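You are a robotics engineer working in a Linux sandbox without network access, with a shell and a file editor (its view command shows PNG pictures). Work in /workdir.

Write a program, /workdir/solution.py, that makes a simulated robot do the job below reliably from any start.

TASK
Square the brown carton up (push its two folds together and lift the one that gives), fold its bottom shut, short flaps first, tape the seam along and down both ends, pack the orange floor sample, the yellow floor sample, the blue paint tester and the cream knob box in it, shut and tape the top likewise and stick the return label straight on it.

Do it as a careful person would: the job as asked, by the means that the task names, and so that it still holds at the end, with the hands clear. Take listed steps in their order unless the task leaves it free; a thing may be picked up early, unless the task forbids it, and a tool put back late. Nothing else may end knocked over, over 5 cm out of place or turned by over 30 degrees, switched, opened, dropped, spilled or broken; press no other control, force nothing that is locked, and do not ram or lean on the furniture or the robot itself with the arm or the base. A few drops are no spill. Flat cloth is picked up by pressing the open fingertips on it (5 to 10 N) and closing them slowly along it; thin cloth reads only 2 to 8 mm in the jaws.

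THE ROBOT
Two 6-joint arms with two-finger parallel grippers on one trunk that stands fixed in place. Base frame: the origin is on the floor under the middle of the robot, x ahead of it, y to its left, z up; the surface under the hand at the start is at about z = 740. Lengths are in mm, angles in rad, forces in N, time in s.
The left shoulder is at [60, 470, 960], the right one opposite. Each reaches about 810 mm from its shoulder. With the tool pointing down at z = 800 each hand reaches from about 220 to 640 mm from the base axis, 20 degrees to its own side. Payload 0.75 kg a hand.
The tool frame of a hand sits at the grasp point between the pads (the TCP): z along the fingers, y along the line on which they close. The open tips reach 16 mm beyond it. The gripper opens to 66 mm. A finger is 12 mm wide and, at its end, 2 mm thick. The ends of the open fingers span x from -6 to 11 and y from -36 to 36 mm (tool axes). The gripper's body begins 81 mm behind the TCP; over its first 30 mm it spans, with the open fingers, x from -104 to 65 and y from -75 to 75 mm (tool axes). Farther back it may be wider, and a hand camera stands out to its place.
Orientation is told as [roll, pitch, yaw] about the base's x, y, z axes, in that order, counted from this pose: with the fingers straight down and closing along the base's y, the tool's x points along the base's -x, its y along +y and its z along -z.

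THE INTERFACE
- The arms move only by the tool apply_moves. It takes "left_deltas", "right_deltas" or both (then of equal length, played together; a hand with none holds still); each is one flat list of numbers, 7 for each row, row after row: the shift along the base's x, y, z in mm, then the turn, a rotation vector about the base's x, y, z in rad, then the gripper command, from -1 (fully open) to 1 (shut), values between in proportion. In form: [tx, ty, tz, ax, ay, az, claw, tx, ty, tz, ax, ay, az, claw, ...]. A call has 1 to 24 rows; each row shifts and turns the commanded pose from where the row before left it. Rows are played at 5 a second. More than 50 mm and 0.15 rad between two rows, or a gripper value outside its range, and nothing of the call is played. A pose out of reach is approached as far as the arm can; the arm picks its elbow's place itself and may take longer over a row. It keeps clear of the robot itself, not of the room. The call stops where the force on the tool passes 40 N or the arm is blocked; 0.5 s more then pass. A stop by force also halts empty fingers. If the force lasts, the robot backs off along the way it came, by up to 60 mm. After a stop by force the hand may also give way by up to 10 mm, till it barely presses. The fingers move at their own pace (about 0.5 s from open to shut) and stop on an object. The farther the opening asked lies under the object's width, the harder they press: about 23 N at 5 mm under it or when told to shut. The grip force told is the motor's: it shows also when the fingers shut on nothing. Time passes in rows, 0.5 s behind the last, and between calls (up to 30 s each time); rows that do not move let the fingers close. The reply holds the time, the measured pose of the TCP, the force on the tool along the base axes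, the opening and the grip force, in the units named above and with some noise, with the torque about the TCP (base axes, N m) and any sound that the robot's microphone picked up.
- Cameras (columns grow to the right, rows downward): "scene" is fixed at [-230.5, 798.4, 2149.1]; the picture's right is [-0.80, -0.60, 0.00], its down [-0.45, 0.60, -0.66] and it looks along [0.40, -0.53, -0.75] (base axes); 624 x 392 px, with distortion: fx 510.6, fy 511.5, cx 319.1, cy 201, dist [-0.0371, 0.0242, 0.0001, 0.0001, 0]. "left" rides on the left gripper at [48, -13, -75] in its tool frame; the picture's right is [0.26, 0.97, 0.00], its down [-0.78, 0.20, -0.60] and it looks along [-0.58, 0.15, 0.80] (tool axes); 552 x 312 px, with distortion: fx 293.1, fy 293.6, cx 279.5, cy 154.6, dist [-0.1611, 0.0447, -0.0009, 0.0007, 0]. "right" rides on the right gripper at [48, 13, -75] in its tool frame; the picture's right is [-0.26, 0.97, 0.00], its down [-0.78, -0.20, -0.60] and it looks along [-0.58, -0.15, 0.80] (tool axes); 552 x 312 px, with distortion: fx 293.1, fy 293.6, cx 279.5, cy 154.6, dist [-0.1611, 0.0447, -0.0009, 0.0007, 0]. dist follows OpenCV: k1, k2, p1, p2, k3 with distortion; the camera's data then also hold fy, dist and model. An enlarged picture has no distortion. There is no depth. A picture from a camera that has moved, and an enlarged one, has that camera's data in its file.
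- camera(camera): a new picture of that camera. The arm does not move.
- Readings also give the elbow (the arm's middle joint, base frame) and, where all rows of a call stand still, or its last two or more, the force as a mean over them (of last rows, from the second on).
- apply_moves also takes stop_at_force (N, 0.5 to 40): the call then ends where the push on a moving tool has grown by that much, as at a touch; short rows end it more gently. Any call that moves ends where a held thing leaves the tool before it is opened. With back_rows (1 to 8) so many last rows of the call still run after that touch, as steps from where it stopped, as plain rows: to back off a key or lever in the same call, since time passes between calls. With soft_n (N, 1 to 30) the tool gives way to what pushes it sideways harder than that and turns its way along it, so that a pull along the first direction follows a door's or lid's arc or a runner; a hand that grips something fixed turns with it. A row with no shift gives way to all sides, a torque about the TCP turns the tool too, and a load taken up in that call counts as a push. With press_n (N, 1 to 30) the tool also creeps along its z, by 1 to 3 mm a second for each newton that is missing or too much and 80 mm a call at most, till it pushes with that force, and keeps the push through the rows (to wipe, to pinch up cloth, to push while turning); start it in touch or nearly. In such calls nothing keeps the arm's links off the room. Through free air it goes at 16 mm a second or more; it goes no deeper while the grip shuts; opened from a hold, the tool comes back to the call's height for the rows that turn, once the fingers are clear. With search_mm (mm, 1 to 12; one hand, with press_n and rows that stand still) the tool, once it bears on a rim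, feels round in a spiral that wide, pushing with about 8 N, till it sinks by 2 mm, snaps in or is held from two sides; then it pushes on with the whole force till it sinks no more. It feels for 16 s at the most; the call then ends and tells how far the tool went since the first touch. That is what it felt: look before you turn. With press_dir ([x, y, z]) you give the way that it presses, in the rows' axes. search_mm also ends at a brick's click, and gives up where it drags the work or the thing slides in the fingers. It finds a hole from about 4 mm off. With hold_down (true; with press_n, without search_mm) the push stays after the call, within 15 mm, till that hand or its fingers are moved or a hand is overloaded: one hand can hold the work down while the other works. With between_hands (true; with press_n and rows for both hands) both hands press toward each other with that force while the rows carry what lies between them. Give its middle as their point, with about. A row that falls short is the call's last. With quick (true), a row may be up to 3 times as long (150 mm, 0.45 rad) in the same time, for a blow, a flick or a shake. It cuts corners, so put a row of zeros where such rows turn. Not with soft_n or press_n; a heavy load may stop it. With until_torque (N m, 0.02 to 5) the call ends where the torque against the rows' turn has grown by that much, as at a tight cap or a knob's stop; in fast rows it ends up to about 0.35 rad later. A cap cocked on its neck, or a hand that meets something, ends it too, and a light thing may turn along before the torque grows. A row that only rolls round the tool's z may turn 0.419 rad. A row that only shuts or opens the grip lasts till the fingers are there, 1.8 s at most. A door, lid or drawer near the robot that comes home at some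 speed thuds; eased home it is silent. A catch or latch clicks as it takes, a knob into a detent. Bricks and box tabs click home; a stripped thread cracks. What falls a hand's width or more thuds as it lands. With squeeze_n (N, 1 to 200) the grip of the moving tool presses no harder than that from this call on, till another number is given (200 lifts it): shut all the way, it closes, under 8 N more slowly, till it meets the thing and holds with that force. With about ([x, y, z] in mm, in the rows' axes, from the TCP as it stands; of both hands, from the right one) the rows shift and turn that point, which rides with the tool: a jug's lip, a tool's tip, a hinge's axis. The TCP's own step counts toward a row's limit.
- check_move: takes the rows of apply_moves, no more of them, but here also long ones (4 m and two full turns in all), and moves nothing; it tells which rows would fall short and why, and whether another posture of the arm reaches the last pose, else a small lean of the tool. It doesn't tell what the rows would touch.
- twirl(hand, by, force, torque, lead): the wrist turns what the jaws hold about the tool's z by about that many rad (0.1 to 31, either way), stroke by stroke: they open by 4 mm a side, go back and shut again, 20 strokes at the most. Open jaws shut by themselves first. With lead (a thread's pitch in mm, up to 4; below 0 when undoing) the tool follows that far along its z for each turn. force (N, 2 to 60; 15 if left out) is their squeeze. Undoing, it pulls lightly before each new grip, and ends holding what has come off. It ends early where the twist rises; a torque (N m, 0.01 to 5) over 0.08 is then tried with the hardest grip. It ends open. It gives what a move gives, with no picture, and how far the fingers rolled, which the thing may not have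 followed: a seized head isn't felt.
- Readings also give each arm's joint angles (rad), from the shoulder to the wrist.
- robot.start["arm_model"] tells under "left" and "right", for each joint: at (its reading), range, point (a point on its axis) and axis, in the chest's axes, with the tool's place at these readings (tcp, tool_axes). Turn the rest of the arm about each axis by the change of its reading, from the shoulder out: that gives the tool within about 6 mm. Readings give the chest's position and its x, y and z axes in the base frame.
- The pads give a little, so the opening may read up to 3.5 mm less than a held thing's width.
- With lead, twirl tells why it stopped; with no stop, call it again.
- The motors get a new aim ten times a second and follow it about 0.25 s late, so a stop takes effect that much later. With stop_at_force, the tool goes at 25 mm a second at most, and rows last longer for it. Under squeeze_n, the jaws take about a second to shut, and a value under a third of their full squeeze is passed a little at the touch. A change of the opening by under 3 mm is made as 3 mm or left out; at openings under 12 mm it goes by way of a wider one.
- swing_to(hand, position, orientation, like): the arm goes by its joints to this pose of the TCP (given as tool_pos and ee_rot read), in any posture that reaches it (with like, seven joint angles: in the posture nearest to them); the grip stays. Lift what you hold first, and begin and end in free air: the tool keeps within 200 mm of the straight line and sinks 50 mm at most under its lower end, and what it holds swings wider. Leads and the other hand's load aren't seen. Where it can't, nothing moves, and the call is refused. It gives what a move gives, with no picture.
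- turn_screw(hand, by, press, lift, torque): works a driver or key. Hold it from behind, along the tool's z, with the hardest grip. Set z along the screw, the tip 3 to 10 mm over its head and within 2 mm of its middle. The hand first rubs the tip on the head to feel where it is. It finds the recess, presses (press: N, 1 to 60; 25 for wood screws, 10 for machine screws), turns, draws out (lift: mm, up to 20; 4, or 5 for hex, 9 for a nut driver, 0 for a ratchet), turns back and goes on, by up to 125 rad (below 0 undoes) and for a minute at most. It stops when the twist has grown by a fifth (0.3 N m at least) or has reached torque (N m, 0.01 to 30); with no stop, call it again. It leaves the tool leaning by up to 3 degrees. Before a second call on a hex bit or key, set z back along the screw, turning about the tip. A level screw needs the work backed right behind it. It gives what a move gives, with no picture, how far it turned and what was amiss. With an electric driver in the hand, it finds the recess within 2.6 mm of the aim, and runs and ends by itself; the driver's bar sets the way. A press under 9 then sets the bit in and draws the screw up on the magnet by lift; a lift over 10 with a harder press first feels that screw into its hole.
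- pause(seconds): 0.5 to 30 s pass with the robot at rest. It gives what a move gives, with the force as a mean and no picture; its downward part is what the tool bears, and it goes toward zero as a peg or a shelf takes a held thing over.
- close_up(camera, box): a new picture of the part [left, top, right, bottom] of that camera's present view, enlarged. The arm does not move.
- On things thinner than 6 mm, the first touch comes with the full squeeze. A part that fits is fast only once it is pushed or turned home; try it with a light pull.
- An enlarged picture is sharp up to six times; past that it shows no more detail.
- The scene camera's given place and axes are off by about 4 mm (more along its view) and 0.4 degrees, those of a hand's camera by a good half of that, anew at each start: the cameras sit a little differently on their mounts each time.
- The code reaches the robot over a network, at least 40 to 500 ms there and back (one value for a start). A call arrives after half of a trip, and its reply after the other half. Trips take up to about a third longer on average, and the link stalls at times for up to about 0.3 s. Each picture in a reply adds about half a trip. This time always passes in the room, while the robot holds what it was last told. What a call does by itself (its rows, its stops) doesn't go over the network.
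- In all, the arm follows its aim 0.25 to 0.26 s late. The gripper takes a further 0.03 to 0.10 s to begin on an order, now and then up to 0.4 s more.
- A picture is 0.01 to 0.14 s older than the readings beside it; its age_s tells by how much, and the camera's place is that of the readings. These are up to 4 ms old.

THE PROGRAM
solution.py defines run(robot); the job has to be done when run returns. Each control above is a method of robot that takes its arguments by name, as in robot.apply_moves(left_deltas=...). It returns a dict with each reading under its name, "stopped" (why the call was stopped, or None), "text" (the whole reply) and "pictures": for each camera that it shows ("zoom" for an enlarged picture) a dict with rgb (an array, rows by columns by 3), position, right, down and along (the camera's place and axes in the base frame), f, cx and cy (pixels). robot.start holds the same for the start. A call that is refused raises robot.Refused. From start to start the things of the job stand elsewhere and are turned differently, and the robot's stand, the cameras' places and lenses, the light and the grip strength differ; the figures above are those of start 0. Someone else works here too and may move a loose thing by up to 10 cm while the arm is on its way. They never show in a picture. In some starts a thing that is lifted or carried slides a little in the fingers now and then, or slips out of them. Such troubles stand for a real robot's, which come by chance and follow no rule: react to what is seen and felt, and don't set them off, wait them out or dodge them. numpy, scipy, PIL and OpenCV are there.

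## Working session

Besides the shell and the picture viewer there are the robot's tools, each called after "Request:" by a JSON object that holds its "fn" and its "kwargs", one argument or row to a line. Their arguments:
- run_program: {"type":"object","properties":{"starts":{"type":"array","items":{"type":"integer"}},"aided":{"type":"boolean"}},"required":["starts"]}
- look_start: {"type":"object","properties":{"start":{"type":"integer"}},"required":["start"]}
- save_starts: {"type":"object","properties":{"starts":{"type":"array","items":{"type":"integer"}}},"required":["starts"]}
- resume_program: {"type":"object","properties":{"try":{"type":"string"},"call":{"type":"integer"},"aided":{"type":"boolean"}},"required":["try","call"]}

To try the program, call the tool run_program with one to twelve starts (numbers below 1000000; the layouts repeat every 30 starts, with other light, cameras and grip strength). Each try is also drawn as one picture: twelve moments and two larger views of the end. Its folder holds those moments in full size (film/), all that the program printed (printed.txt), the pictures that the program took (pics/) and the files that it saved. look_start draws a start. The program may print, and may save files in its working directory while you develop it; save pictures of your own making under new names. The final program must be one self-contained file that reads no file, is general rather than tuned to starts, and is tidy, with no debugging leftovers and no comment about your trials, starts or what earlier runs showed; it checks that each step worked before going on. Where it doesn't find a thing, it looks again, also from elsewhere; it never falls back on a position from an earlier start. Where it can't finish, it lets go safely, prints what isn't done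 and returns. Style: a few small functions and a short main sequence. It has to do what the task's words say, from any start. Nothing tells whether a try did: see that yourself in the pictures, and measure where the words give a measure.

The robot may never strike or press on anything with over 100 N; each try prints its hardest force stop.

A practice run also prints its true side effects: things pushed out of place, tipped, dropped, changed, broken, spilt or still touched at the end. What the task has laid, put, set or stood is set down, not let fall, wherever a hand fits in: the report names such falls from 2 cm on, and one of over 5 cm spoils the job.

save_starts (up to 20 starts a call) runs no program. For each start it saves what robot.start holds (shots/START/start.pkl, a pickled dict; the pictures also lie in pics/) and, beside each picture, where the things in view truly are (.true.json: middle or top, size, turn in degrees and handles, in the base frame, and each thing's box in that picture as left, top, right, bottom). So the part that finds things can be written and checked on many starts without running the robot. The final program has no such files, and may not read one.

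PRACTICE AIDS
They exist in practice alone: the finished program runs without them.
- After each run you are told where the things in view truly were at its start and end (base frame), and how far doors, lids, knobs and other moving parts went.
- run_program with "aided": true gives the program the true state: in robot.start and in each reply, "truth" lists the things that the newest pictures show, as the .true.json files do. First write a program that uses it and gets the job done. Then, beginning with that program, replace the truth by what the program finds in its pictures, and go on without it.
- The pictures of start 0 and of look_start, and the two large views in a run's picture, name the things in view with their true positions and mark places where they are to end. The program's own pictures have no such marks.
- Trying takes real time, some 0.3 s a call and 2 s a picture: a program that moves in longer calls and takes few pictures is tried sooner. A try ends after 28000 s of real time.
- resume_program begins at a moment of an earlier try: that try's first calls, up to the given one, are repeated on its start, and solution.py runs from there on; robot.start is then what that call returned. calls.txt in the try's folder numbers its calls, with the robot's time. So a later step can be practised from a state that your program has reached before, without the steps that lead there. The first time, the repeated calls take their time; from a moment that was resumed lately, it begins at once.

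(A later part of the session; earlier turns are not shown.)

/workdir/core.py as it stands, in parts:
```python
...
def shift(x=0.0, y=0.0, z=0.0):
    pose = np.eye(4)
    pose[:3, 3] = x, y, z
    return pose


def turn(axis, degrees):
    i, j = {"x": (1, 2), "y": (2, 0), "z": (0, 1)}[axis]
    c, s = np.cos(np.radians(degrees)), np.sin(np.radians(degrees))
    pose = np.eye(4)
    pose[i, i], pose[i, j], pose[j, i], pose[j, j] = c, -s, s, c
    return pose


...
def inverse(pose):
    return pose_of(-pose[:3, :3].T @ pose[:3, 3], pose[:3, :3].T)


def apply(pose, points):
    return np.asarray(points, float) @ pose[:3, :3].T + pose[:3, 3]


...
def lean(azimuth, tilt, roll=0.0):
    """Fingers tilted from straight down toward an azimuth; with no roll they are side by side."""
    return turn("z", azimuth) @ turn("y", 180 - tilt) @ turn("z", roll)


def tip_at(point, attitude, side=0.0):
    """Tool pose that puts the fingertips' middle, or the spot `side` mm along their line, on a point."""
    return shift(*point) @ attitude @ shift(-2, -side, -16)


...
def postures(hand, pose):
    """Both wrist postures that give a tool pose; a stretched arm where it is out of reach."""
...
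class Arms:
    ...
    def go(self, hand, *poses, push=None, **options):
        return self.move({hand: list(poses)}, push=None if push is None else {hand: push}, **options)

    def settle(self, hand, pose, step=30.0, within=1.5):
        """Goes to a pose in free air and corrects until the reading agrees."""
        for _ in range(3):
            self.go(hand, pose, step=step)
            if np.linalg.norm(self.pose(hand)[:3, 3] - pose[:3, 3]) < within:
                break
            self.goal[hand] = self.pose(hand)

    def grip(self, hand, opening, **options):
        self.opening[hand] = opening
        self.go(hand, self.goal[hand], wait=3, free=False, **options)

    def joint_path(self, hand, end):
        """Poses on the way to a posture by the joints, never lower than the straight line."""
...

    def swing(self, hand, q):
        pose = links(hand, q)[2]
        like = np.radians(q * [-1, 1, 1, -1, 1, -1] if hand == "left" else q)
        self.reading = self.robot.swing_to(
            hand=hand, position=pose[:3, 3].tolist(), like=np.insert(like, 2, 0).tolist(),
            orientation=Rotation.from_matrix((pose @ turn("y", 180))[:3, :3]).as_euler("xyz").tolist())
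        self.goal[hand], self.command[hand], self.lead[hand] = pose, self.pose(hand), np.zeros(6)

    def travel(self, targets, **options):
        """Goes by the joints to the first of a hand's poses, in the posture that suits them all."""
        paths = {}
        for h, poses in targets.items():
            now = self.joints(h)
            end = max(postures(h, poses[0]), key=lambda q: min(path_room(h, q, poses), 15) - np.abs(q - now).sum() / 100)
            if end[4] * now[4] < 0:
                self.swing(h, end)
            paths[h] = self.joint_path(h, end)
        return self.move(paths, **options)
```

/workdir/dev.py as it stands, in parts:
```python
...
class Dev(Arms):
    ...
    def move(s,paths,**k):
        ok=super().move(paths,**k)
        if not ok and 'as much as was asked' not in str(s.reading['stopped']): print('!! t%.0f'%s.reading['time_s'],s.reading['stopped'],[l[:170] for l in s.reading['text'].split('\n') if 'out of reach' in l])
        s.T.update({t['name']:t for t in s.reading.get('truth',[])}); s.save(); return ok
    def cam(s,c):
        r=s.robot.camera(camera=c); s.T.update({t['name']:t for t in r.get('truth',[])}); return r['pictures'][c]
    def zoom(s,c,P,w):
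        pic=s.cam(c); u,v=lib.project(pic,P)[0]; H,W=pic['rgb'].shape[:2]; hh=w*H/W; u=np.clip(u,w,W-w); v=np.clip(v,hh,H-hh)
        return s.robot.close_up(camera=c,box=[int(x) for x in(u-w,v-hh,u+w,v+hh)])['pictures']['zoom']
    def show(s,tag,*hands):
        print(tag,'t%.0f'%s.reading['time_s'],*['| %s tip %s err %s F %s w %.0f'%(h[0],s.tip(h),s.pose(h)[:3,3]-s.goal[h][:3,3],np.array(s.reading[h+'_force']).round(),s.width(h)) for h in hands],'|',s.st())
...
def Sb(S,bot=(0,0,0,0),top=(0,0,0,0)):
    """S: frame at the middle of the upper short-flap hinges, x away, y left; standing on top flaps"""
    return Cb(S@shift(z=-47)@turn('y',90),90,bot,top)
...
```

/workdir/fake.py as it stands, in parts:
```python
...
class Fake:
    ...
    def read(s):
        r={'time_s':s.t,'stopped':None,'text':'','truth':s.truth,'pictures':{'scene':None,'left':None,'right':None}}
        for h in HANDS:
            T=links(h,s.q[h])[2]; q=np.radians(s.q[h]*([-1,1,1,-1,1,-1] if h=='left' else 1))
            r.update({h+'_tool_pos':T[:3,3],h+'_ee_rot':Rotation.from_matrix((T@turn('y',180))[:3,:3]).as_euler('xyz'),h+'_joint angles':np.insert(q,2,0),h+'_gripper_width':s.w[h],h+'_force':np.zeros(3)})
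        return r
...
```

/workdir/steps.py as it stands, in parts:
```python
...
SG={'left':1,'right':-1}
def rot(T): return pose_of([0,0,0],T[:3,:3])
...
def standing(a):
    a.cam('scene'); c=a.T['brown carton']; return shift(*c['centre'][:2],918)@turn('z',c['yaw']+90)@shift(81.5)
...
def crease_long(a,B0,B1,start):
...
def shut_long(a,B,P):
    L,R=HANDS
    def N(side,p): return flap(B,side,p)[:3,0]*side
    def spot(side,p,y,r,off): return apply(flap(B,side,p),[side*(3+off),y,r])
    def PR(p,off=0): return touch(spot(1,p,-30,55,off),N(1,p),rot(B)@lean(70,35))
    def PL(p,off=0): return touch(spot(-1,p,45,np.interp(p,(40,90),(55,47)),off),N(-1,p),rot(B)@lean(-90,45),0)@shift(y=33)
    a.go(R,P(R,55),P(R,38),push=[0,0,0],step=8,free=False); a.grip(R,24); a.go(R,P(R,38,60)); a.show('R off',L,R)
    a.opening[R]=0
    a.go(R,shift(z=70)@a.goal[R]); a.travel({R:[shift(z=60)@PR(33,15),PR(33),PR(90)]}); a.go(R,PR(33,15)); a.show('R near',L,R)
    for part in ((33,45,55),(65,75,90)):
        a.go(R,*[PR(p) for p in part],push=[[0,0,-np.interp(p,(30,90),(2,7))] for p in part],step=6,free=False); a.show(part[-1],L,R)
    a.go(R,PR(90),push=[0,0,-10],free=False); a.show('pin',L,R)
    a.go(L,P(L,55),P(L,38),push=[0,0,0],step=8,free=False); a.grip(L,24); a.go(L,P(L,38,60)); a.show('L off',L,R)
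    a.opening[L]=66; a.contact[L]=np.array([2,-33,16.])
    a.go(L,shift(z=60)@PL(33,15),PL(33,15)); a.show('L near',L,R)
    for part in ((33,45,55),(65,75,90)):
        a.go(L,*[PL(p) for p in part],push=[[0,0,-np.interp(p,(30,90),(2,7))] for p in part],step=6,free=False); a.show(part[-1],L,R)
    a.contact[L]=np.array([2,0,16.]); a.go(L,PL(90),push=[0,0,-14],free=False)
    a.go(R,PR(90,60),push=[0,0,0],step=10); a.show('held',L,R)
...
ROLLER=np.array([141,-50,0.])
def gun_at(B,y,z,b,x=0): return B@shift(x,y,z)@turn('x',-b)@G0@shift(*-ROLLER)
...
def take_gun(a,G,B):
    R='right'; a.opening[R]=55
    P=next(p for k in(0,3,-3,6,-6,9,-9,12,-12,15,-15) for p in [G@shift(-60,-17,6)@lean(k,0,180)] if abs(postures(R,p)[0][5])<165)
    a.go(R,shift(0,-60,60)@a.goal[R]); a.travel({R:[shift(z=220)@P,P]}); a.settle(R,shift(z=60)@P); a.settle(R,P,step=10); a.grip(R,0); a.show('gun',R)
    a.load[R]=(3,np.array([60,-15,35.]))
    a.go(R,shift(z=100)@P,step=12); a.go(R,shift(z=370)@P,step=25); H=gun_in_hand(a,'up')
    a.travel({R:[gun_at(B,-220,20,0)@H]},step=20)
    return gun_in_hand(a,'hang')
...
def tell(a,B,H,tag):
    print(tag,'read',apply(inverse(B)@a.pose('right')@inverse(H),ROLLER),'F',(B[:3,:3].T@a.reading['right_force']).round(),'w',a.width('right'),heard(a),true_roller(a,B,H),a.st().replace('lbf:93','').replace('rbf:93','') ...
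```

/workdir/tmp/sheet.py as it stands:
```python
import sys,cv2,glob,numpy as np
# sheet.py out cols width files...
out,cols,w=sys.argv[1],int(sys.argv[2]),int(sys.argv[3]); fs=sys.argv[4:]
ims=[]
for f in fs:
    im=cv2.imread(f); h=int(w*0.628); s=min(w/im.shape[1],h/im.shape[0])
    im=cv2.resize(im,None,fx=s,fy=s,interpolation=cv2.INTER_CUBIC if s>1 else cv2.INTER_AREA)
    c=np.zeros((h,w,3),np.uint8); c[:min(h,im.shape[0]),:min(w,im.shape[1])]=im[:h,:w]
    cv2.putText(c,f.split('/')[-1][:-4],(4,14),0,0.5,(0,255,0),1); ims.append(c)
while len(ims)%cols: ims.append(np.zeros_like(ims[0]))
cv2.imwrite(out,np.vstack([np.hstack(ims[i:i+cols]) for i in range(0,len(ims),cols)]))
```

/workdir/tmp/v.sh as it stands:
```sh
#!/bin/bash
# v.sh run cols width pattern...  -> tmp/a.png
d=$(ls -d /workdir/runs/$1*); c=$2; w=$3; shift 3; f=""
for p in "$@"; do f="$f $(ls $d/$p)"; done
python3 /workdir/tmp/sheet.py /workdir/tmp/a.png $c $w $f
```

Request:
{"fn": "resume_program", "kwargs": {
  "try": "055_start20",
  "call": 141,
  "aided": true
}}

```text
start 20: the program ran to its end; ended at 290 s after 24 calls; force stops 0; side effects: sample carton back bottom is still touched; sample carton front bottom is still touched; tape gun is still touched; picture: runs/057_start20/film.png
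truly, at the start (base frame, mm): brown carton middle [428.0, 70.0, 742.0], turned -90.0 degrees; orange floor sample middle [304.0, 298.0, 750.0], turned 29.0 degrees; brown carton inside top [383.0, 70.0, 823.0], turned -90.0 degrees; yellow floor sample middle [416.0, 275.0, 750.0], turned -92.0 degrees; blue paint tester middle [637.0, 248.0, 760.0], turned 18.0 degrees; cream knob box middle [484.0, 366.0, 759.0], turned -83.0 degrees; return label middle [648.0, -200.0, 815.0], turned -90.0 degrees; brown carton back bottom flap middle [337.0, -90.0, 751.0], turned to 0.0 degrees (shut 90.0, open 0.0); brown carton front bottom flap middle [337.0, 70.0, 742.0], turned to 0.0 degrees (shut 90.0, open 0.0); brown carton back wall middle [428.0, -90.0, 751.0], turned to 178.0 degrees (shut 90.0, open 0.0); brown carton left bottom flap middle [341.0, 100.0, 748.0], turned to 0.0 degrees (shut 90.0, open 0.0); brown carton left wall middle [428.0, 100.0, 748.0], turned to 2.0 degrees (shut 90.0, open 0.0); brown carton left top flap middle [515.0, 100.0, 748.0], turned to 0.0 degrees (shut 90.0, open 0.0); brown carton back top flap middle [519.0, -90.0, 751.0], turned to 0.0 degrees (shut 90.0, open 0.0); brown carton front top flap middle [519.0, 70.0, 742.0], turned to 0.0 degrees (shut 90.0, open 0.0); red tape gun middle [452.0, -318.0, 769.0], turned 5.0 degrees
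truly, at the end (base frame, mm): brown carton middle [311.0, -118.0, 871.0], turned -67.0 degrees; orange floor sample middle [304.0, 298.0, 750.0], turned 29.0 degrees; brown carton inside top [386.0, -86.0, 916.0], turned -67.0 degrees; yellow floor sample middle [416.0, 275.0, 750.0], turned -92.0 degrees; blue paint tester middle [637.0, 248.0, 760.0], turned 18.0 degrees; cream knob box middle [484.0, 366.0, 759.0], turned -83.0 degrees; return label middle [648.0, -200.0, 815.0], turned -90.0 degrees; brown carton left bottom flap middle [358.0, -23.0, 916.0], turned to 93.4 degrees (shut 90.0, open 0.0); brown carton back bottom flap middle [426.0, -75.0, 922.0], turned to 90.4 degrees (shut 90.0, open 0.0); brown carton left wall middle [343.0, 14.0, 871.0], turned to 88.0 degrees (shut 90.0, open 0.0); brown carton front bottom flap middle [349.0, -102.0, 922.0], turned to 90.4 degrees (shut 90.0, open 0.0); red tape gun middle [417.0, -157.0, 1077.0], turned -128.0 degrees; brown carton back wall middle [464.0, -59.0, 871.0], turned to 92.0 degrees (shut 90.0, open 0.0); brown carton right bottom flap middle [417.0, -153.0, 916.0], turned to 93.3 degrees (shut 90.0, open 0.0); brown carton left top flap middle [343.0, 15.0, 784.0], turned to -0.2 degrees (shut 90.0, open 0.0); brown carton back top flap middle [463.0, -59.0, 780.0], turned to 1.5 degrees (shut 90.0, open 0.0)
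truly, parts that move: brown carton back bottom flap turns from 90 (shut) to 0 (open) degrees: 0 at the start, 0 to 90.4 on the way, 90.4 at the end; brown carton front bottom flap turns from 90 (shut) to 0 (open) degrees: 0 at the start, 0 to 90.4 on the way, 90.4 at the end; brown carton back wall turns from 90 (shut) to 0 (open) degrees: 178 at the start, 92 to 178 on the way, 92 at the end; brown carton left bottom flap turns from 90 (shut) to 0 (open) degrees: 0 at the start, 0 to 93.4 on the way, 93.4 at the end; brown carton left wall turns from 90 (shut) to 0 (open) degrees: 2 at the start, 2 to 88 on the way, 88 at the end; brown carton left top flap turns from 90 (shut) to 0 (open) degrees: 0 at the start, -0.2 to 0 on the way, -0.2 at the end; brown carton back top flap turns from 90 (shut) to 0 (open) degrees: 0 at the start, 0 to 1.5 on the way, 1.5 at the end; brown carton front top flap turns from 90 (shut) to 0 (open) degrees: 0 at the start, 0 to 0 on the way, 0 at the end
start read [  -0.  -125.1  -43.3] F [ 6. -8. -3.] w 21.7  true [  -0.1 -128.1  -47.8] beta -33 [311.0, -118.0, 871.0] -67.0 90  bbf:90 btf:1 fbf:90  lw:88 
(-125, -25, -35) read [   1.  -124.4  -27.4] F [ 1. -4. -9.] w 21.8  true [   1.  -128.2  -32.3] beta -32 [311.0, -118.0, 871.0] -67.0 90  bbf:90 btf:1 fbf:90  lw:88 
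(-125, -5, -35) read [   0.3 -124.2   -8.4] F [ 2. -4. -8.] w 21.8  true [   0.3 -128.7  -13.9] beta -32 [311.0, -118.0, 871.0] -67.0 90  bbf:90 btf:1 fbf:90  lw:88 
(-125, 10, -35) read [   3.5 -121.    14.6] F [ 2. -2. -6.] w 21.8  true [   1.5 -124.8    8.7] beta -33 [311.0, -118.0, 871.0] -67.0 90  bbf:90 btf:1 fbf:90  lw:88 
(-122, 22, -30) read [   3.9 -119.    25.4] F [ 2. -0. -7.] w 21.8  true [   2.7 -124.1   20.2] beta -29 [311.0, -118.0, 871.0] -67.0 90  bbf:90 btf:1 fbf:90  lw:88 
(-112, 30, -20) read [   3.9 -110.6   31.3] F [ 2. -0. -7.] w 21.8  true [   1.9 -118.4   26.4] beta -18 [311.0, -118.0, 871.0] -67.0 90  bbf:90 btf:1 fbf:90  lw:88 
(-100, 28, -10) read [ -0.2 -92.8  29.5] F [-4. -2. -7.] w 21.7  true [  -1.2 -100.7   26.3] beta -9 [311.0, -118.0, 871.0] -67.0 90  bbf:90 btf:1 fbf:90  lw:88 
(-100, 18.5, -5) read [  0.3 -95.7  19. ] F [-5. -2.  0.] w 21.7 heard: rip true [  -2.3 -101.1   18.3] beta -4 [311.0, -118.0, 871.0] -67.0 90  bbf:90 btf:1 fbf:90  lw:88 
(-80, 18.5, 0) read [ -0.4 -70.3  18.2] F [-4. -3.  2.] w 21.7 heard: rip true [ -1.1 -77.2  17.6] beta 0 [311.0, -118.0, 871.0] -67.0 90  bbf:90 btf:1 fbf:90  lw:88 
(-60, 18.5, 0) read [ -0.9 -53.5  17.7] F [-3. -4.  2.] w 21.7 heard: rip true [ -0.7 -60.1  17.6] beta 0 [311.0, -118.0, 871.0] -67.0 90  bbf:90 btf:1 fbf:90  lw:88 
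(-30, 18.5, 0) read [ -1.8 -21.9  17.3] F [-3. -4.  1.] w 21.7 heard: rip true [ -1.5 -28.3  17.6] beta 0 [311.0, -118.0, 871.0] -67.0 90  bbf:90 btf:1 fbf:90  lw:88 
dict_keys(['brown carton', 'orange floor sample', 'brown carton inside', 'yellow floor sample', 'blue paint tester', 'cream knob box', 'return label', 'brown carton left bottom flap', 'brown carton back bottom flap', 'brown carton left wall', 'brown carton front bottom flap', 'brown carton back wall', 'brown carton right bottom flap', 'brown carton left top flap', 'brown carton back top flap', 'red tape gun', 'brown carton right wall'])
```

```bash
cd /workdir; tail -1 runs/057_start20/calls.txt; ls runs/057_start20/pics | grep png | tail -3; tmp/v.sh 057 2 620 'pics/*zoom.png' 'film/11*'
```

```text
165 290.3 s close_up
209_left.png
210_left.png
211_zoom.png
```

View /workdir/tmp/a.png

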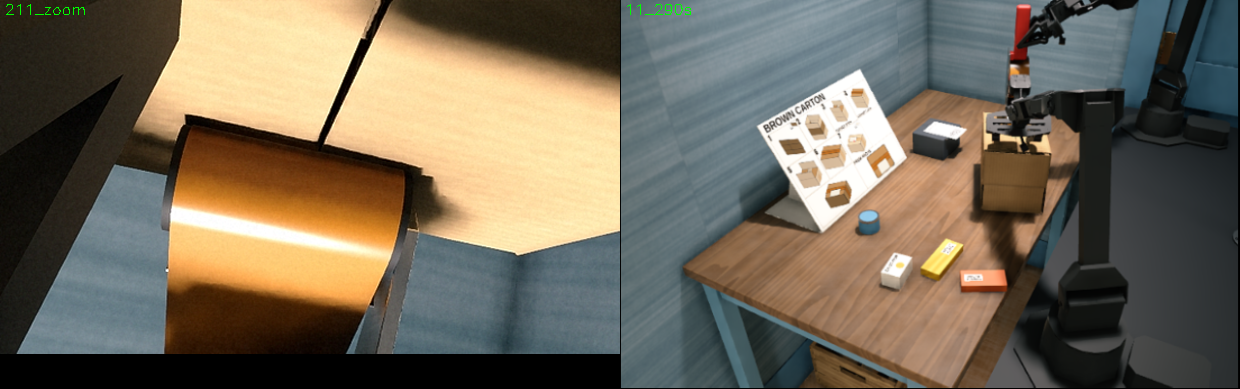

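```bash
cd /workdir
cat > solution.py <<'E'
import sys
sys.path.insert(0,'/workdir')
from steps import *
def run(robot):
    a=Dev(robot); L,R=HANDS; H=a.mem['H']
    B=shift(387,-86,918)@turn('z',23)
    def step(y,z,b,fy,fz):
        a.go(R,gun_at(B,y,z,b)@H,push=B[:3,:3]@[0,fy,fz],step=5,free=False); tell(a,B,H,(y,z,b))
    step(10,18.5,0,1,-6)
    a.go(L,shift(z=15)@a.goal[L],push=[0,0,0],step=5); a.show('Lup',L)
    a.go(L,B@tip_at([60,150,90],lean(-110,45))); a.go(L,B@tip_at([120,110,110],lean(-140,35))); a.show('Loff',L); a.cam('left'); a.zoom('scene',apply(B,[0,0,0]),60)
    for y in (50,90): step(y,18.5,0,1,-6)
    a.cam('left'); a.zoom('scene',apply(B,[0,0,0]),60); print(a.T.keys())
E
cat > tmp/f.py <<'E'
import sys; sys.path.insert(0,'/workdir')
from fake import *
import solution, steps
B=shift(384,-87,918)@turn('z',23); H=shift(-68,-17,2.5)@lean(0,35,180)
q={'left':postures('left',B@tip_at([0,50,6],lean(-90,45)))[0],'right':postures('right',steps.gun_at(B,-30,18,0)@H)[0]}
f=Fake(q)
o=Dev.__init__
def init(s,r): o(s,r); s.mem['H']=H
Dev.__init__=init
solution.tell=lambda *a:print(a[-1],end=' ')
Dev.zoom=lambda *a:None
solution.run(f)
E
python3 tmp/f.py
```

```text
(10, 18.5, 0) Lup | Loff | (50, 18.5, 0) (90, 18.5, 0) dict_keys([])
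```

Request:
{"fn": "resume_program", "kwargs": {
  "try": "057_start20",
  "call": 165,
  "aided": true
}}

```text
start 20: the program ran to its end; ended at 303 s after 15 calls; force stops 0; side effects: tape gun is still touched; picture: runs/058_start20/film.png
truly, at the start (base frame, mm): brown carton middle [428.0, 70.0, 742.0], turned -90.0 degrees; orange floor sample middle [304.0, 298.0, 750.0], turned 29.0 degrees; brown carton inside top [383.0, 70.0, 823.0], turned -90.0 degrees; yellow floor sample middle [416.0, 275.0, 750.0], turned -92.0 degrees; blue paint tester middle [637.0, 248.0, 760.0], turned 18.0 degrees; cream knob box middle [484.0, 366.0, 759.0], turned -83.0 degrees; return label middle [648.0, -200.0, 815.0], turned -90.0 degrees; brown carton back bottom flap middle [337.0, -90.0, 751.0], turned to 0.0 degrees (shut 90.0, open 0.0); brown carton front bottom flap middle [337.0, 70.0, 742.0], turned to 0.0 degrees (shut 90.0, open 0.0); brown carton back wall middle [428.0, -90.0, 751.0], turned to 178.0 degrees (shut 90.0, open 0.0); brown carton left bottom flap middle [341.0, 100.0, 748.0], turned to 0.0 degrees (shut 90.0, open 0.0); brown carton left wall middle [428.0, 100.0, 748.0], turned to 2.0 degrees (shut 90.0, open 0.0); brown carton left top flap middle [515.0, 100.0, 748.0], turned to 0.0 degrees (shut 90.0, open 0.0); brown carton back top flap middle [519.0, -90.0, 751.0], turned to 0.0 degrees (shut 90.0, open 0.0); brown carton front top flap middle [519.0, 70.0, 742.0], turned to 0.0 degrees (shut 90.0, open 0.0); red tape gun middle [452.0, -318.0, 769.0], turned 5.0 degrees
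truly, at the end (base frame, mm): brown carton middle [311.0, -118.0, 871.0], turned -67.0 degrees; orange floor sample middle [304.0, 298.0, 750.0], turned 29.0 degrees; brown carton inside top [386.0, -86.0, 916.0], turned -67.0 degrees; yellow floor sample middle [416.0, 275.0, 750.0], turned -92.0 degrees; blue paint tester middle [637.0, 248.0, 760.0], turned 18.0 degrees; cream knob box middle [484.0, 366.0, 759.0], turned -83.0 degrees; return label middle [648.0, -200.0, 815.0], turned -90.0 degrees; red tape gun middle [374.0, -51.0, 1078.0], turned -79.0 degrees; brown carton left bottom flap middle [358.0, -23.0, 916.0], turned to 93.4 degrees (shut 90.0, open 0.0); brown carton back bottom flap middle [426.0, -75.0, 922.0], turned to 90.4 degrees (shut 90.0, open 0.0); brown carton left wall middle [343.0, 14.0, 871.0], turned to 88.0 degrees (shut 90.0, open 0.0); brown carton back wall middle [464.0, -58.0, 871.0], turned to 92.0 degrees (shut 90.0, open 0.0); brown carton front bottom flap middle [349.0, -102.0, 922.0], turned to 90.3 degrees (shut 90.0, open 0.0); brown carton left top flap middle [343.0, 15.0, 784.0], turned to -0.2 degrees (shut 90.0, open 0.0); brown carton back top flap middle [463.0, -59.0, 780.0], turned to 1.4 degrees (shut 90.0, open 0.0); carton leaflet middle [827.0, 110.0, 873.0], turned -90.0 degrees
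truly, parts that move: brown carton back bottom flap turns from 90 (shut) to 0 (open) degrees: 0 at the start, 0 to 90.4 on the way, 90.4 at the end; brown carton front bottom flap turns from 90 (shut) to 0 (open) degrees: 0 at the start, 0 to 90.4 on the way, 90.3 at the end; brown carton back wall turns from 90 (shut) to 0 (open) degrees: 178 at the start, 92 to 178 on the way, 92 at the end; brown carton left bottom flap turns from 90 (shut) to 0 (open) degrees: 0 at the start, 0 to 93.4 on the way, 93.4 at the end; brown carton left wall turns from 90 (shut) to 0 (open) degrees: 2 at the start, 2 to 88 on the way, 88 at the end; brown carton left top flap turns from 90 (shut) to 0 (open) degrees: 0 at the start, -0.2 to 0 on the way, -0.2 at the end; brown carton back top flap turns from 90 (shut) to 0 (open) degrees: 0 at the start, 0 to 1.5 on the way, 1.4 at the end; brown carton front top flap turns from 90 (shut) to 0 (open) degrees: 0 at the start, 0 to 0 on the way, 0 at the end
(10, 18.5, 0) read [-0.5 10.3 17.1] F [-4. -4.  2.] w 21.7 heard: rip, rip true [-1.   4.9 18.1] beta 1 [311.0, -118.0, 871.0] -67.0 90  bbf:90 btf:2 fbf:90  lw:88 
Lup t295 | l tip [373.8 -33.6 937.4] err [-0.7  3.  -6.2] F [ 0.  0. -3.] w 66 | [311.0, -118.0, 871.0] -67.0 90  bbf:90 btf:2 fbf:90 lbf:93 lw:88 rbf:93
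Loff t298 | l tip [ 454.8   61.8 1029.3] err [ 0.7 -0.3  1.1] F [-10.   5.  -4.] w 66 | [311.0, -118.0, 871.0] -67.0 90  bbf:90 fbf:90 lbf:93 lw:88 rbf:93 rw:88
(50, 18.5, 0) read [ 0.4 51.  16.8] F [-3. -5.  2.] w 21.7 heard: rip true [ 1.1 45.1 17.9] beta 1 [311.0, -118.0, 871.0] -67.0 90  bbf:90 btf:1 fbf:90  lw:88
(90, 18.5, 0) read [ 1.  90.8 16.3] F [-4. -6.  2.] w 21.7 heard: rip true [ 0.8 82.8 17.5] beta 2 [311.0, -118.0, 871.0] -67.0 90  bbf:90 btf:1 fbf:90  lw:88
dict_keys(['brown carton', 'orange floor sample', 'brown carton inside', 'yellow floor sample', 'blue paint tester', 'cream knob box', 'return label', 'brown carton left bottom flap', 'brown carton back bottom flap', 'brown carton left wall', 'brown carton front bottom flap', 'brown carton back wall', 'brown carton right bottom flap', 'brown carton left top flap', 'brown carton back top flap', 'brown carton right wall', 'carton leaflet', 'red tape gun'])
```

```bash
cd /workdir; tail -15 runs/058_start20/calls.txt | tr '\n' ';'; ls runs/058_start20/pics | grep png | tr '\n' ' '; tmp/v.sh 058 2 620 'pics/*zoom.png' 'pics/2*left.png'
```

```text
166 292.8 s apply_moves;167 292.8 s camera;168 294.6 s apply_moves;169 296.2 s apply_moves;170 298.0 s apply_moves;171 298.0 s camera;172 298.1 s camera;173 298.2 s close_up;174 300.6 s apply_moves;175 300.6 s camera;176 302.9 s apply_moves;177 302.9 s camera;178 303.0 s camera;179 303.1 s camera;180 303.2 s close_up;212_zoom.png 214_right.png 218_left.png 219_scene.png 220_zoom.png 222_right.png 224_right.png 225_left.png 226_scene.png 227_zoom.png 
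```

View /workdir/tmp/a.png

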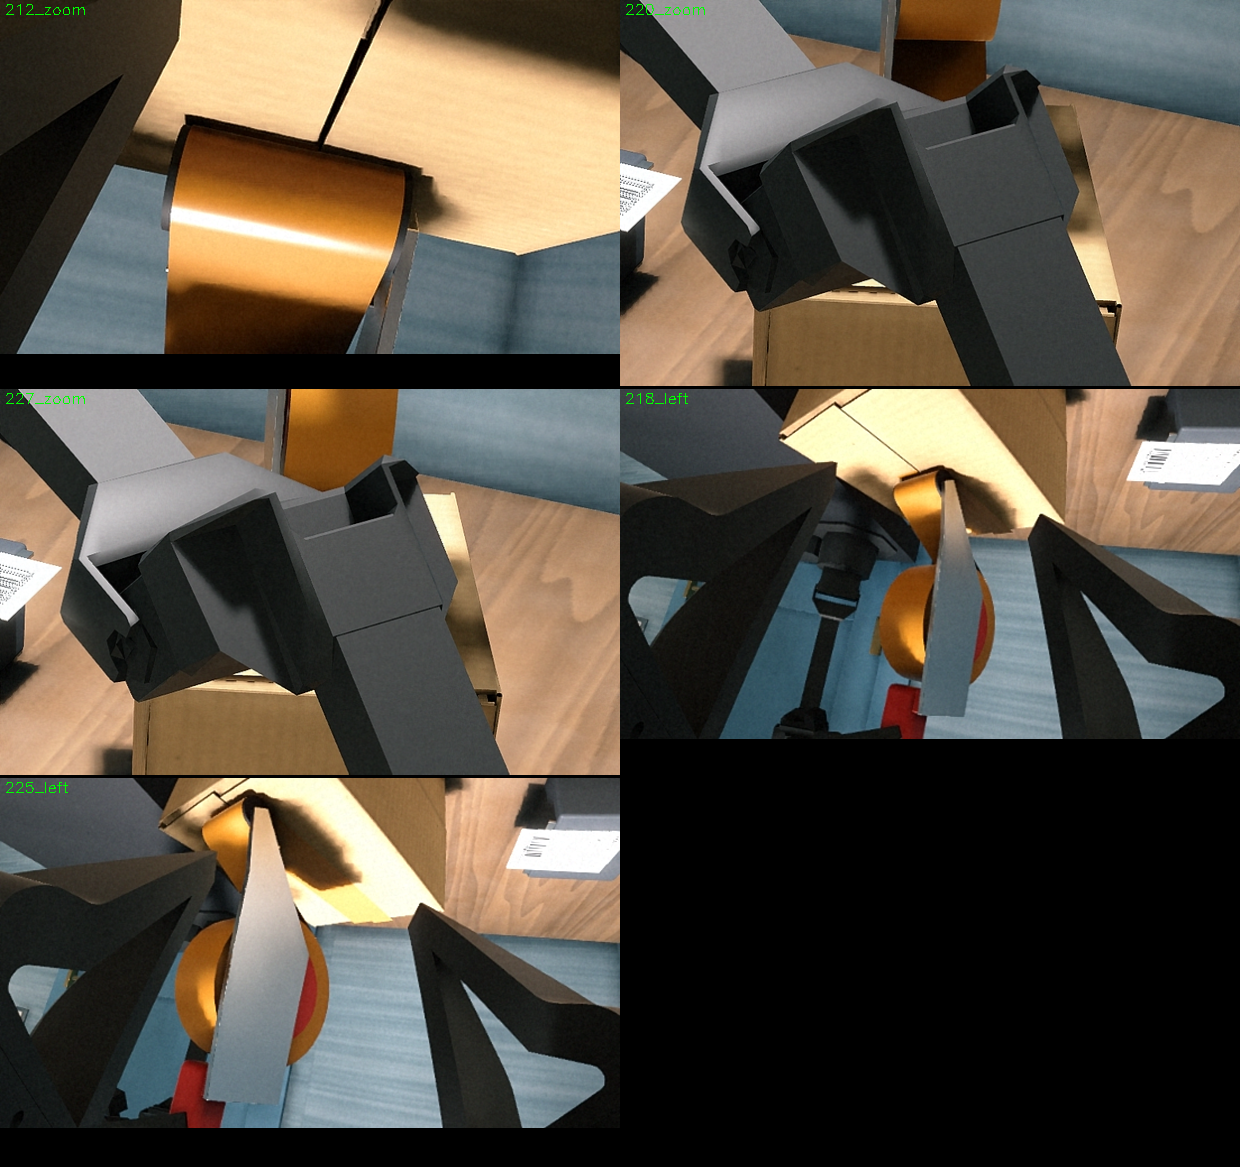

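```bash
cd /workdir
python3 - <<'E'
s=open('/workdir/steps.py').read()
i=s.index('    for part in ((33,45,55),(65,75,90)):\n        a.go(R'); j=s.index("    a.opening[L]=66; a.contact[L]")
s=s[:i]+'''    def fold(h,Pf,part): a.go(h,*[Pf(p) for p in part],push=[[0,0,-np.interp(p,(30,90),(2,7))] for p in part],step=6,free=False); a.show(part[-1],L,R)
    fold(R,PR,(33,45,55,62))
    a.go(L,P(L,55),P(L,38),push=[0,0,0],step=8,free=False); a.grip(L,24); a.go(L,P(L,38,60)); a.show('L off',L,R)
    fold(R,PR,(75,90)); a.go(R,PR(90),push=[0,0,-10],free=False)
'''+s[j:]
s=s.replace('''    for part in ((33,45,55),(65,75,90)):
        a.go(L,*[PL(p) for p in part],push=[[0,0,-np.interp(p,(30,90),(2,7))] for p in part],step=6,free=False); a.show(part[-1],L,R)''','''    fold(L,PL,(33,45,55,65,75,90))''')
s+='''def tape(a,B,H):
    L,R=HANDS; a.contact[R]=apply(inverse(H),ROLLER)
    def run(*rows):
        a.go(R,*[gun_at(B,y,z,b)@H for y,z,b,_,_ in rows],push=[B[:3,:3]@[0,fy,fz] for *_,fy,fz in rows],step=6,free=False); tell(a,B,H,rows[-1][:3])
    a.settle(R,gun_at(B,-155,-48,-30)@H)
    run((-125,-48,-30,0,0),(-125,-48,-30,5,0))
    run((-125,-5,-30,4,0)); run((-125,12,-30,2,1),(-121,25,-25,0,2),(-104,30,-10,0,1),(-104,18.5,-5,0,-6))
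    run((10,18.5,0,1,-7))
    hold=B@tip_at([55,15,6.5],lean(-140,42))
    a.go(L,shift(z=25)@a.goal[L],push=[0,0,0],step=8); a.opening[L]=0; a.go(L,B@tip_at([90,110,70],lean(-140,42)))
    run((85,18.5,15,1,-7)); a.go(L,shift(z=25)@hold); a.go(L,hold,push=[0,0,-14],step=5,free=False); a.show('hold',L)
    run((100,18.5,45,0,-6)); run((115,17,48,-1,-4),(123,10,50,-3,-2),(125,0,50,-4,0)); run((125,-48,50,-4,-1))
    return run
'''
open('/workdir/steps.py','w').write(s)
E
cat > solution.py <<'E'
import sys
sys.path.insert(0,'/workdir')
from steps import *
def run(robot):
    a=Dev(robot)
    B0=standing(a); a.move({h:[shift(0,SG[h]*70,70)@a.goal[h]] for h in HANDS}); B=shift(410,-90,918)@turn('z',52)
    P=crease_long(a,B0,B,{'left':0,'right':-36}); B=standing(a); shut_long(a,B,P)
    H=a.mem['H']=take_gun(a,shift(452,-318,769)@turn('z',5),B); B=a.mem['B']=standing(a); print(B)
    run=tape(a,B,H); a.cam('left'); a.zoom('scene',apply(B,[0,110,0]),60)
E
cat > tmp/f.py <<'E'
import sys; sys.path.insert(0,'/workdir')
from fake import *
import solution, steps
B=shift(394,-46,918)@turn('z',0); B1=shift(410,-90,918)@turn('z',50)
q={h:max(postures(h,B@tip_at([0,steps.SG[h]*110,70],lean(-90*steps.SG[h],28,-90*steps.SG[h]))),key=lambda q:q[4]) for h in HANDS}
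f=Fake(q)
L=[B1,B1,B]; solution.standing=lambda a:L.pop()
solution.gun_in_hand=steps.gun_in_hand=lambda a,t='':shift(-68,-17,2.5)@lean(0,35,180)
steps.tell=lambda *a:print(a[-1],end=' ')
Dev.zoom=lambda *a:None
f.things=lambda:{k:v for k,v in Sb(B if f.n<6 else B1).items() if k in('front','back','left','right')}
solution.run(f)
E
python3 tmp/f.py
```

```text
   call 2 swing left
near | pinch | 1 | 4 |    call 9 {'left-room': (3, 'f+1_3', 'left')}
7 |    call 10 {'left-room': (3, 'f+1_3', 'left')}
R off |    call 14 {'right': (-10, '[ 16.  59.  13.  67. 109.  58.]')}
   call 15 {'right': (-12, '[ 17.  58.  11.  66. 109.  53.]')}
   call 16 {'right': (-3, '[ 33.  53.  21.  36. 103. -78.]')}
R near | 62 | L off | 90 | L near | 90 |    call 25 {'left-room': (4, 'f+1_4', 'left')}
held |    call 28 {'right': (4, '[  22.    1.  103.   -1.   76. -163.]')}
   call 29 {'right': (3, '[  21.    3.  105.    0.   73. -164.]')}
   call 30 {'right': (4, '[  21.   14.  117.   -0.   48. -163.]')}
   call 31 {'right': (3, '[  21.   16.  117.    0.   48. -164.]')}
   call 32 {'right': (3, '[  21.   17.  117.    0.   46. -164.]')}
   call 33 {'right': (3, '[  21.   23.  119.    0.   38. -164.]')}
gun |    call 34 {'right': (3, '[  21.    9.  113.   -0.   56. -164.]')}
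   call 35 {'right': (3, '[  21.    0.   84.   -0.   97. -164.]')}
[[  0.6  -0.8   0.  410. ]
 [  0.8   0.6   0.  -90. ]
 [  0.    0.    1.  918. ]
 [  0.    0.    0.    1. ]]
(-125, -48, -30) (-125, -5, -30) (-104, 18.5, -5) (10, 18.5, 0)    call 47 {'left': (-83, '[ -41.   16.   91. -221.  -51.  250.]')}
(85, 18.5, 15)    call 49 {'left': (-80, '[ -42.   21.   85. -220.  -51.  247.]')}
   call 50 {'left': (-77, '[ -44.   39.   68. -216.  -51.  244.]'), 'left-room': (-13, 'f+1_2', 'back')}
hold | (100, 18.5, 45) (125, 0, 50) (125, -48, 50) 
```

```bash
cd /workdir; python3 - <<'E'
s=open('/workdir/core.py').read()
i=s.index('    def swing(')
s=s[:i]+'''    def travel(self, targets, **options):
        """Goes by the joints to the first of a hand's poses."""
        return self.move({h: self.joint_path(h, postures(h, poses[0])[0]) for h, poses in targets.items()}, **options)
'''
open('/workdir/core.py','w').write(s)
s=open('/workdir/steps.py').read()
s=s.replace("a.go(R,shift(z=70)@a.goal[R]); a.travel({R:[shift(z=60)@PR(33,15),PR(33),PR(90)]})","a.go(R,B@tip_at([30,-110,130],lean(70,40,180))); a.travel({R:[B@tip_at([20,-70,125],lean(65,45))]})")
s=s.replace("rot(B)@lean(70,35))","rot(B)@lean(60,35))")
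open('/workdir/steps.py','w').write(s)
E
python3 tmp/f.py | grep -v "16[34].\]"
```

```text
near | pinch | 1 | 4 |    call 8 {'left-room': (3, 'f+1_3', 'left')}
7 |    call 9 {'left-room': (3, 'f+1_3', 'left')}
R off |    call 13 {'right': (-12, '[ 21.  56.  11.  46. 112.  95.]')}
   call 14 {'right': (-12, '[ 22.  54.  11.  45. 113.  86.]')}
R near | 62 |    call 18 {'left': (-57, '[ -66.   21.   99. -225.    6.  179.]')}
   call 19 {'left': (-57, '[ -66.   21.   99. -225.    6.  179.]')}
   call 20 {'left': (-61, '[ -67.   10.  111. -229.    6.  182.]')}
L off | 90 |    call 23 {'left': (-167, '[ -68.   22.   79. -335.   36.  312.]')}
L near |    call 24 {'left': (-161, '[ -66.   27.   77. -329.   38.  315.]')}
90 |    call 25 {'left': (-158, '[ -65.   30.   83. -326.   32.  310.]'), 'left-room': (4, 'f+1_4', 'left')}
[[  0.6  -0.8   0.  410. ]
 [  0.8   0.6   0.  -90. ]
 [  0.    0.    1.  918. ]
 [  0.    0.    0.    1. ]]
(-125, -48, -30) (-125, -5, -30) (-104, 18.5, -5) (10, 18.5, 0)    call 46 {'left': (-160, '[ -65.   26.   79. -328.   35.  315.]')}
   call 47 {'left': (-263, '[ -41.   16.   91. -401.   51.  430.]')}
(85, 18.5, 15)    call 49 {'left': (-260, '[ -42.   21.   85. -400.   51.  427.]')}
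   call 50 {'left': (-257, '[ -44.   39.   68. -396.   51.  424.]'), 'left-room': (-13, 'f+1_2', 'back')}
hold | (100, 18.5, 45) (125, 0, 50) (125, -48, 50) 
```

```bash
cd /workdir; python3 - <<'E'
s=open('/workdir/steps.py').read()
s=s.replace("a.go(R,B@tip_at([30,-110,130],lean(70,40,180))); a.travel({R:[B@tip_at([20,-70,125],lean(65,45))]})","a.go(R,B@tip_at([0,-140,110],lean(60,50,180))); a.travel({R:[B@tip_at([10,-80,125],lean(55,45))]})")
s=s.replace("hold=B@tip_at([55,15,6.5],lean(-140,42))","hold=B@tip_at([55,65,6.5],lean(-150,42))").replace("B@tip_at([90,110,70],lean(-140,42))","B@tip_at([75,115,50],lean(-150,42))").replace("push=[0,0,-14],step=5","push=[0,0,-12],step=5")
s=s.replace("run((100,18.5,45,0,-6)); run((115,17,48,-1,-4),(123,10,50,-3,-2),(125,0,50,-4,0)); run((125,-48,50,-4,-1))","run((100,18.5,35,0,-6)); run((115,17,38,-1,-4),(123,10,42,-3,-2),(125,0,45,-4,0)); run((125,-48,45,-4,-1))")
open('/workdir/steps.py','w').write(s)
E
sed -i "s/shift(410,-90,918)@turn('z',50)/shift(405,-105,918)@turn('z',35)/" tmp/f.py; sed -i "s/shift(410,-90,918)@turn('z',52)/shift(410,-102,918)@turn('z',39)/" solution.py; python3 tmp/f.py | grep -v "16[34].\]"
```

```text
near | pinch | 1 | 4 | 7 |    call 9 {'left-room': (2, 'f+1_3', 'left')}
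R off | R near | 62 | L off | 90 | L near | 90 |    call 25 {'left-room': (2, 'f+1_4', 'left')}
held |    call 28 {'right': (5, '[  22.    1.  102.   -1.   76. -162.]')}
[[   0.8   -0.6    0.   405. ]
 [   0.6    0.8    0.  -105. ]
 [   0.     0.     1.   918. ]
 [   0.     0.     0.     1. ]]
(-125, -48, -30) (-125, -5, -30) (-104, 18.5, -5) (10, 18.5, 0) (85, 18.5, 15)    call 50 {'left-room': (-12, 'f+1_2', 'back')}
hold | (100, 18.5, 35) (125, 0, 45) (125, -48, 45) 
```

Request:
{"fn": "resume_program", "kwargs": {
  "try": "051_start20",
  "call": 91,
  "aided": true
}}

```text
start 20: the program ran to its end; ended at 309 s after 70 calls; force stops 2, the hardest at 48 N; side effects: tape gun is still touched; sample carton back bottom is still touched; sample carton front bottom is still touched; tape gun does not stay where it was left; picture: runs/059_start20/film.png
truly, at the start (base frame, mm): brown carton middle [428.0, 70.0, 742.0], turned -90.0 degrees; orange floor sample middle [304.0, 298.0, 750.0], turned 29.0 degrees; brown carton inside top [383.0, 70.0, 823.0], turned -90.0 degrees; yellow floor sample middle [416.0, 275.0, 750.0], turned -92.0 degrees; blue paint tester middle [637.0, 248.0, 760.0], turned 18.0 degrees; cream knob box middle [484.0, 366.0, 759.0], turned -83.0 degrees; return label middle [648.0, -200.0, 815.0], turned -90.0 degrees; brown carton back bottom flap middle [337.0, -90.0, 751.0], turned to 0.0 degrees (shut 90.0, open 0.0); brown carton front bottom flap middle [337.0, 70.0, 742.0], turned to 0.0 degrees (shut 90.0, open 0.0); brown carton back wall middle [428.0, -90.0, 751.0], turned to 178.0 degrees (shut 90.0, open 0.0); brown carton left bottom flap middle [341.0, 100.0, 748.0], turned to 0.0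 degrees (shut 90.0, open 0.0); brown carton left wall middle [428.0, 100.0, 748.0], turned to 2.0 degrees (shut 90.0, open 0.0); brown carton left top flap middle [515.0, 100.0, 748.0], turned to 0.0 degrees (shut 90.0, open 0.0); brown carton back top flap middle [519.0, -90.0, 751.0], turned to 0.0 degrees (shut 90.0, open 0.0); brown carton front top flap middle [519.0, 70.0, 742.0], turned to 0.0 degrees (shut 90.0, open 0.0); red tape gun middle [452.0, -318.0, 769.0], turned 5.0 degrees
truly, at the end (base frame, mm): brown carton middle [344.0, 77.0, 871.0], turned -94.0 degrees; orange floor sample middle [304.0, 298.0, 750.0], turned 29.0 degrees; yellow floor sample middle [416.0, 275.0, 750.0], turned -92.0 degrees; blue paint tester middle [637.0, 248.0, 760.0], turned 18.0 degrees; cream knob box middle [484.0, 366.0, 759.0], turned -83.0 degrees; return label middle [648.0, -200.0, 815.0], turned -90.0 degrees; brown carton right bottom flap middle [422.0, -3.0, 915.0], turned to 93.0 degrees (shut 90.0, open 0.0); brown carton right wall middle [418.0, -43.0, 871.0], turned to 87.6 degrees (shut 90.0, open 0.0); red tape gun middle [280.0, 11.0, 1016.0], turned -59.0 degrees; brown carton front bottom flap middle [365.0, 76.0, 957.0], turned to 30.4 degrees (shut 90.0, open 0.0); brown carton back bottom flap middle [471.0, 62.0, 941.0], turned to 60.4 degrees (shut 90.0, open 0.0); brown carton back wall middle [506.0, 60.0, 871.0], turned to 92.3 degrees (shut 90.0, open 0.0); brown carton left bottom flap middle [428.0, 140.0, 916.0], turned to 93.1 degrees (shut 90.0, open 0.0); brown carton right top flap middle [417.0, -43.0, 783.0], turned to 0.4 degrees (shut 90.0, open 0.0); brown carton front top flap middle [342.0, 77.0, 780.0], turned to -1.6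 degrees (shut 90.0, open 0.0); brown carton left wall middle [433.0, 180.0, 871.0], turned to 87.6 degrees (shut 90.0, open 0.0)
truly, parts that move: brown carton back bottom flap turns from 90 (shut) to 0 (open) degrees: 0 at the start, -36.4 to 60.4 on the way, 60.4 at the end; brown carton front bottom flap turns from 90 (shut) to 0 (open) degrees: 0 at the start, 0 to 74.7 on the way, 30.4 at the end; brown carton back wall turns from 90 (shut) to 0 (open) degrees: 178 at the start, 89.8 to 178 on the way, 92.3 at the end; brown carton left bottom flap turns from 90 (shut) to 0 (open) degrees: 0 at the start, 0 to 93.6 on the way, 93.1 at the end; brown carton left wall turns from 90 (shut) to 0 (open) degrees: 2 at the start, 2 to 90.1 on the way, 87.6 at the end; brown carton left top flap turns from 90 (shut) to 0 (open) degrees: 0 at the start, -0.2 to 0 on the way, -0.2 at the end; brown carton back top flap turns from 90 (shut) to 0 (open) degrees: 0 at the start, 0 to 9.5 on the way, 9.5 at the end; brown carton front top flap turns from 90 (shut) to 0 (open) degrees: 0 at the start, -1.6 to 5.2 on the way, -1.6 at the end
 F [-1.  2.  1.] w 66 | r tip [ 444.9 -105.5  925.7] err [-0.8  7.  -2.2] F [1. 1. 3.] w 0 | [342.0, -168.0, 871.0] -46.0 90  bbf:25 btf:2 fbf:64 ftf:5 lbf:93 lw:89 rbf:93
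!! t240 stopped in row 6 (left hand): the force on the tool passed its limit at 40 N (the readings are from after the stop); the commanded pose is now the measured one []
held t242 | l tip [347.  -89.9 971.1] err [ 0.  -0.1  0.1] F [-0.  1.  1.] w 66 | r tip [ 452.7  -97.1 1005.3] err [ 6.7 14.9 17.1] F [ 1.  0. -4.] w 0 | [345.0, -166.0, 871.0] -46.0 90  bbf:26 btf:4 fbf:42 ftf:2 lbf:93 lw:89 rbf:93
gun t255 | r tip [ 396.1 -340.4  759. ] err [ 0.3 -0.4  0. ] F [-1. -1.  4.] w 22 | [345.0, -166.0, 871.0] -46.0 90  bbf:26 fbf:42 ftf:2 lbf:93 lw:89 rbf:93
up gun droop 37 tcp in gun [-65.2 -17.1   2.4] dy -19 roller [ 566.8 -354.9 1024.3]
hang gun droop 36 tcp in gun [-67.7 -17.9   3.3] dy -19 roller [ 524.  -286.5  927. ]
[[   0.7   -0.7    0.   402.6]
 [   0.7    0.7    0.  -109.4]
 [   0.     0.     1.   918. ]
 [   0.     0.     0.     1. ]]
(-125, -48, -30) read [  3.9 -98.4 -46. ] F [ 8. -5. -6.] w 21.7  true [  3.2 -99.  -46.8] beta -32 [325.0, -143.0, 871.0] -45.0 90  bbf:21 fbf:41  lw:88  rw:88
(-125, -5, -30) read [  4.3 -97.8  -2. ] F [ 2. -1. -8.] w 21.7  true [   3.9 -100.1   -3.4] beta -32 [324.0, -142.0, 871.0] -45.0 90  bbf:21 fbf:41 ftf:1  lw:88  rw:88
(-104, 18.5, -5) read [  -9.8 -111.6    0.3] F [ 7. -4. -2.] w 21.7  true [ -11.6 -117.1   -0.7] beta -2 [324.0, -142.0, 871.0] -45.0 90  bbf:21 fbf:41 ftf:1  lw:88  rw:88
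(10, 18.5, 0) read [-9.4 10.1  0.3] F [ 6. -0. -3.] w 21.7  true [-12.6   4.3   0.6] beta 2 [254.0, -66.0, 871.0] -46.0 90  bbf:21 fbf:40 ftf:1  lw:88  rw:88
(85, 18.5, 15) read [-11.5  90.2   2.9] F [-6. -4. -7.] w 21.7  true [-12.8  82.4   5.9] beta 16 [258.0, 54.0, 871.0] -70.0 90  bbf:19 btf:2 fbf:40  lw:88  rw:88
hold t299 | l tip [397.2 -25.7 933.3] err [ 0.  -1.2  8.8] F [ 4. -2. 34.] w 0 | [344.0, 77.0, 871.0] -94.0 90  bbf:60 btf:9 fbf:30 ftf:-2 lbf:93 rbf:93 rw:88
(100, 18.5, 35) read [-10.4 100.3   3. ] F [-8. -7. -6.] w 21.7  true [-17.8  93.6   9.6] beta 37 [344.0, 77.0, 871.0] -94.0 90  bbf:60 btf:10 fbf:30 ftf:-2   rw:88
(125, 0, 45) read [  3.  105.5  10.2] F [-7. -6. -6.] w 21.7  true [-17.9 105.3  14.7] beta 48 [344.0, 77.0, 871.0] -94.0 90  bbf:60 btf:10 fbf:30 ftf:-2   rw:88
(125, -48, 45) read [  3.1 100.5 -39.8] F [ 0.  0. -1.] w 21.7  true [-27.2  99.5 -31. ] beta 49 [344.0, 77.0, 871.0] -94.0 90  bbf:60 btf:10 fbf:30 ftf:-2   rw:88
```

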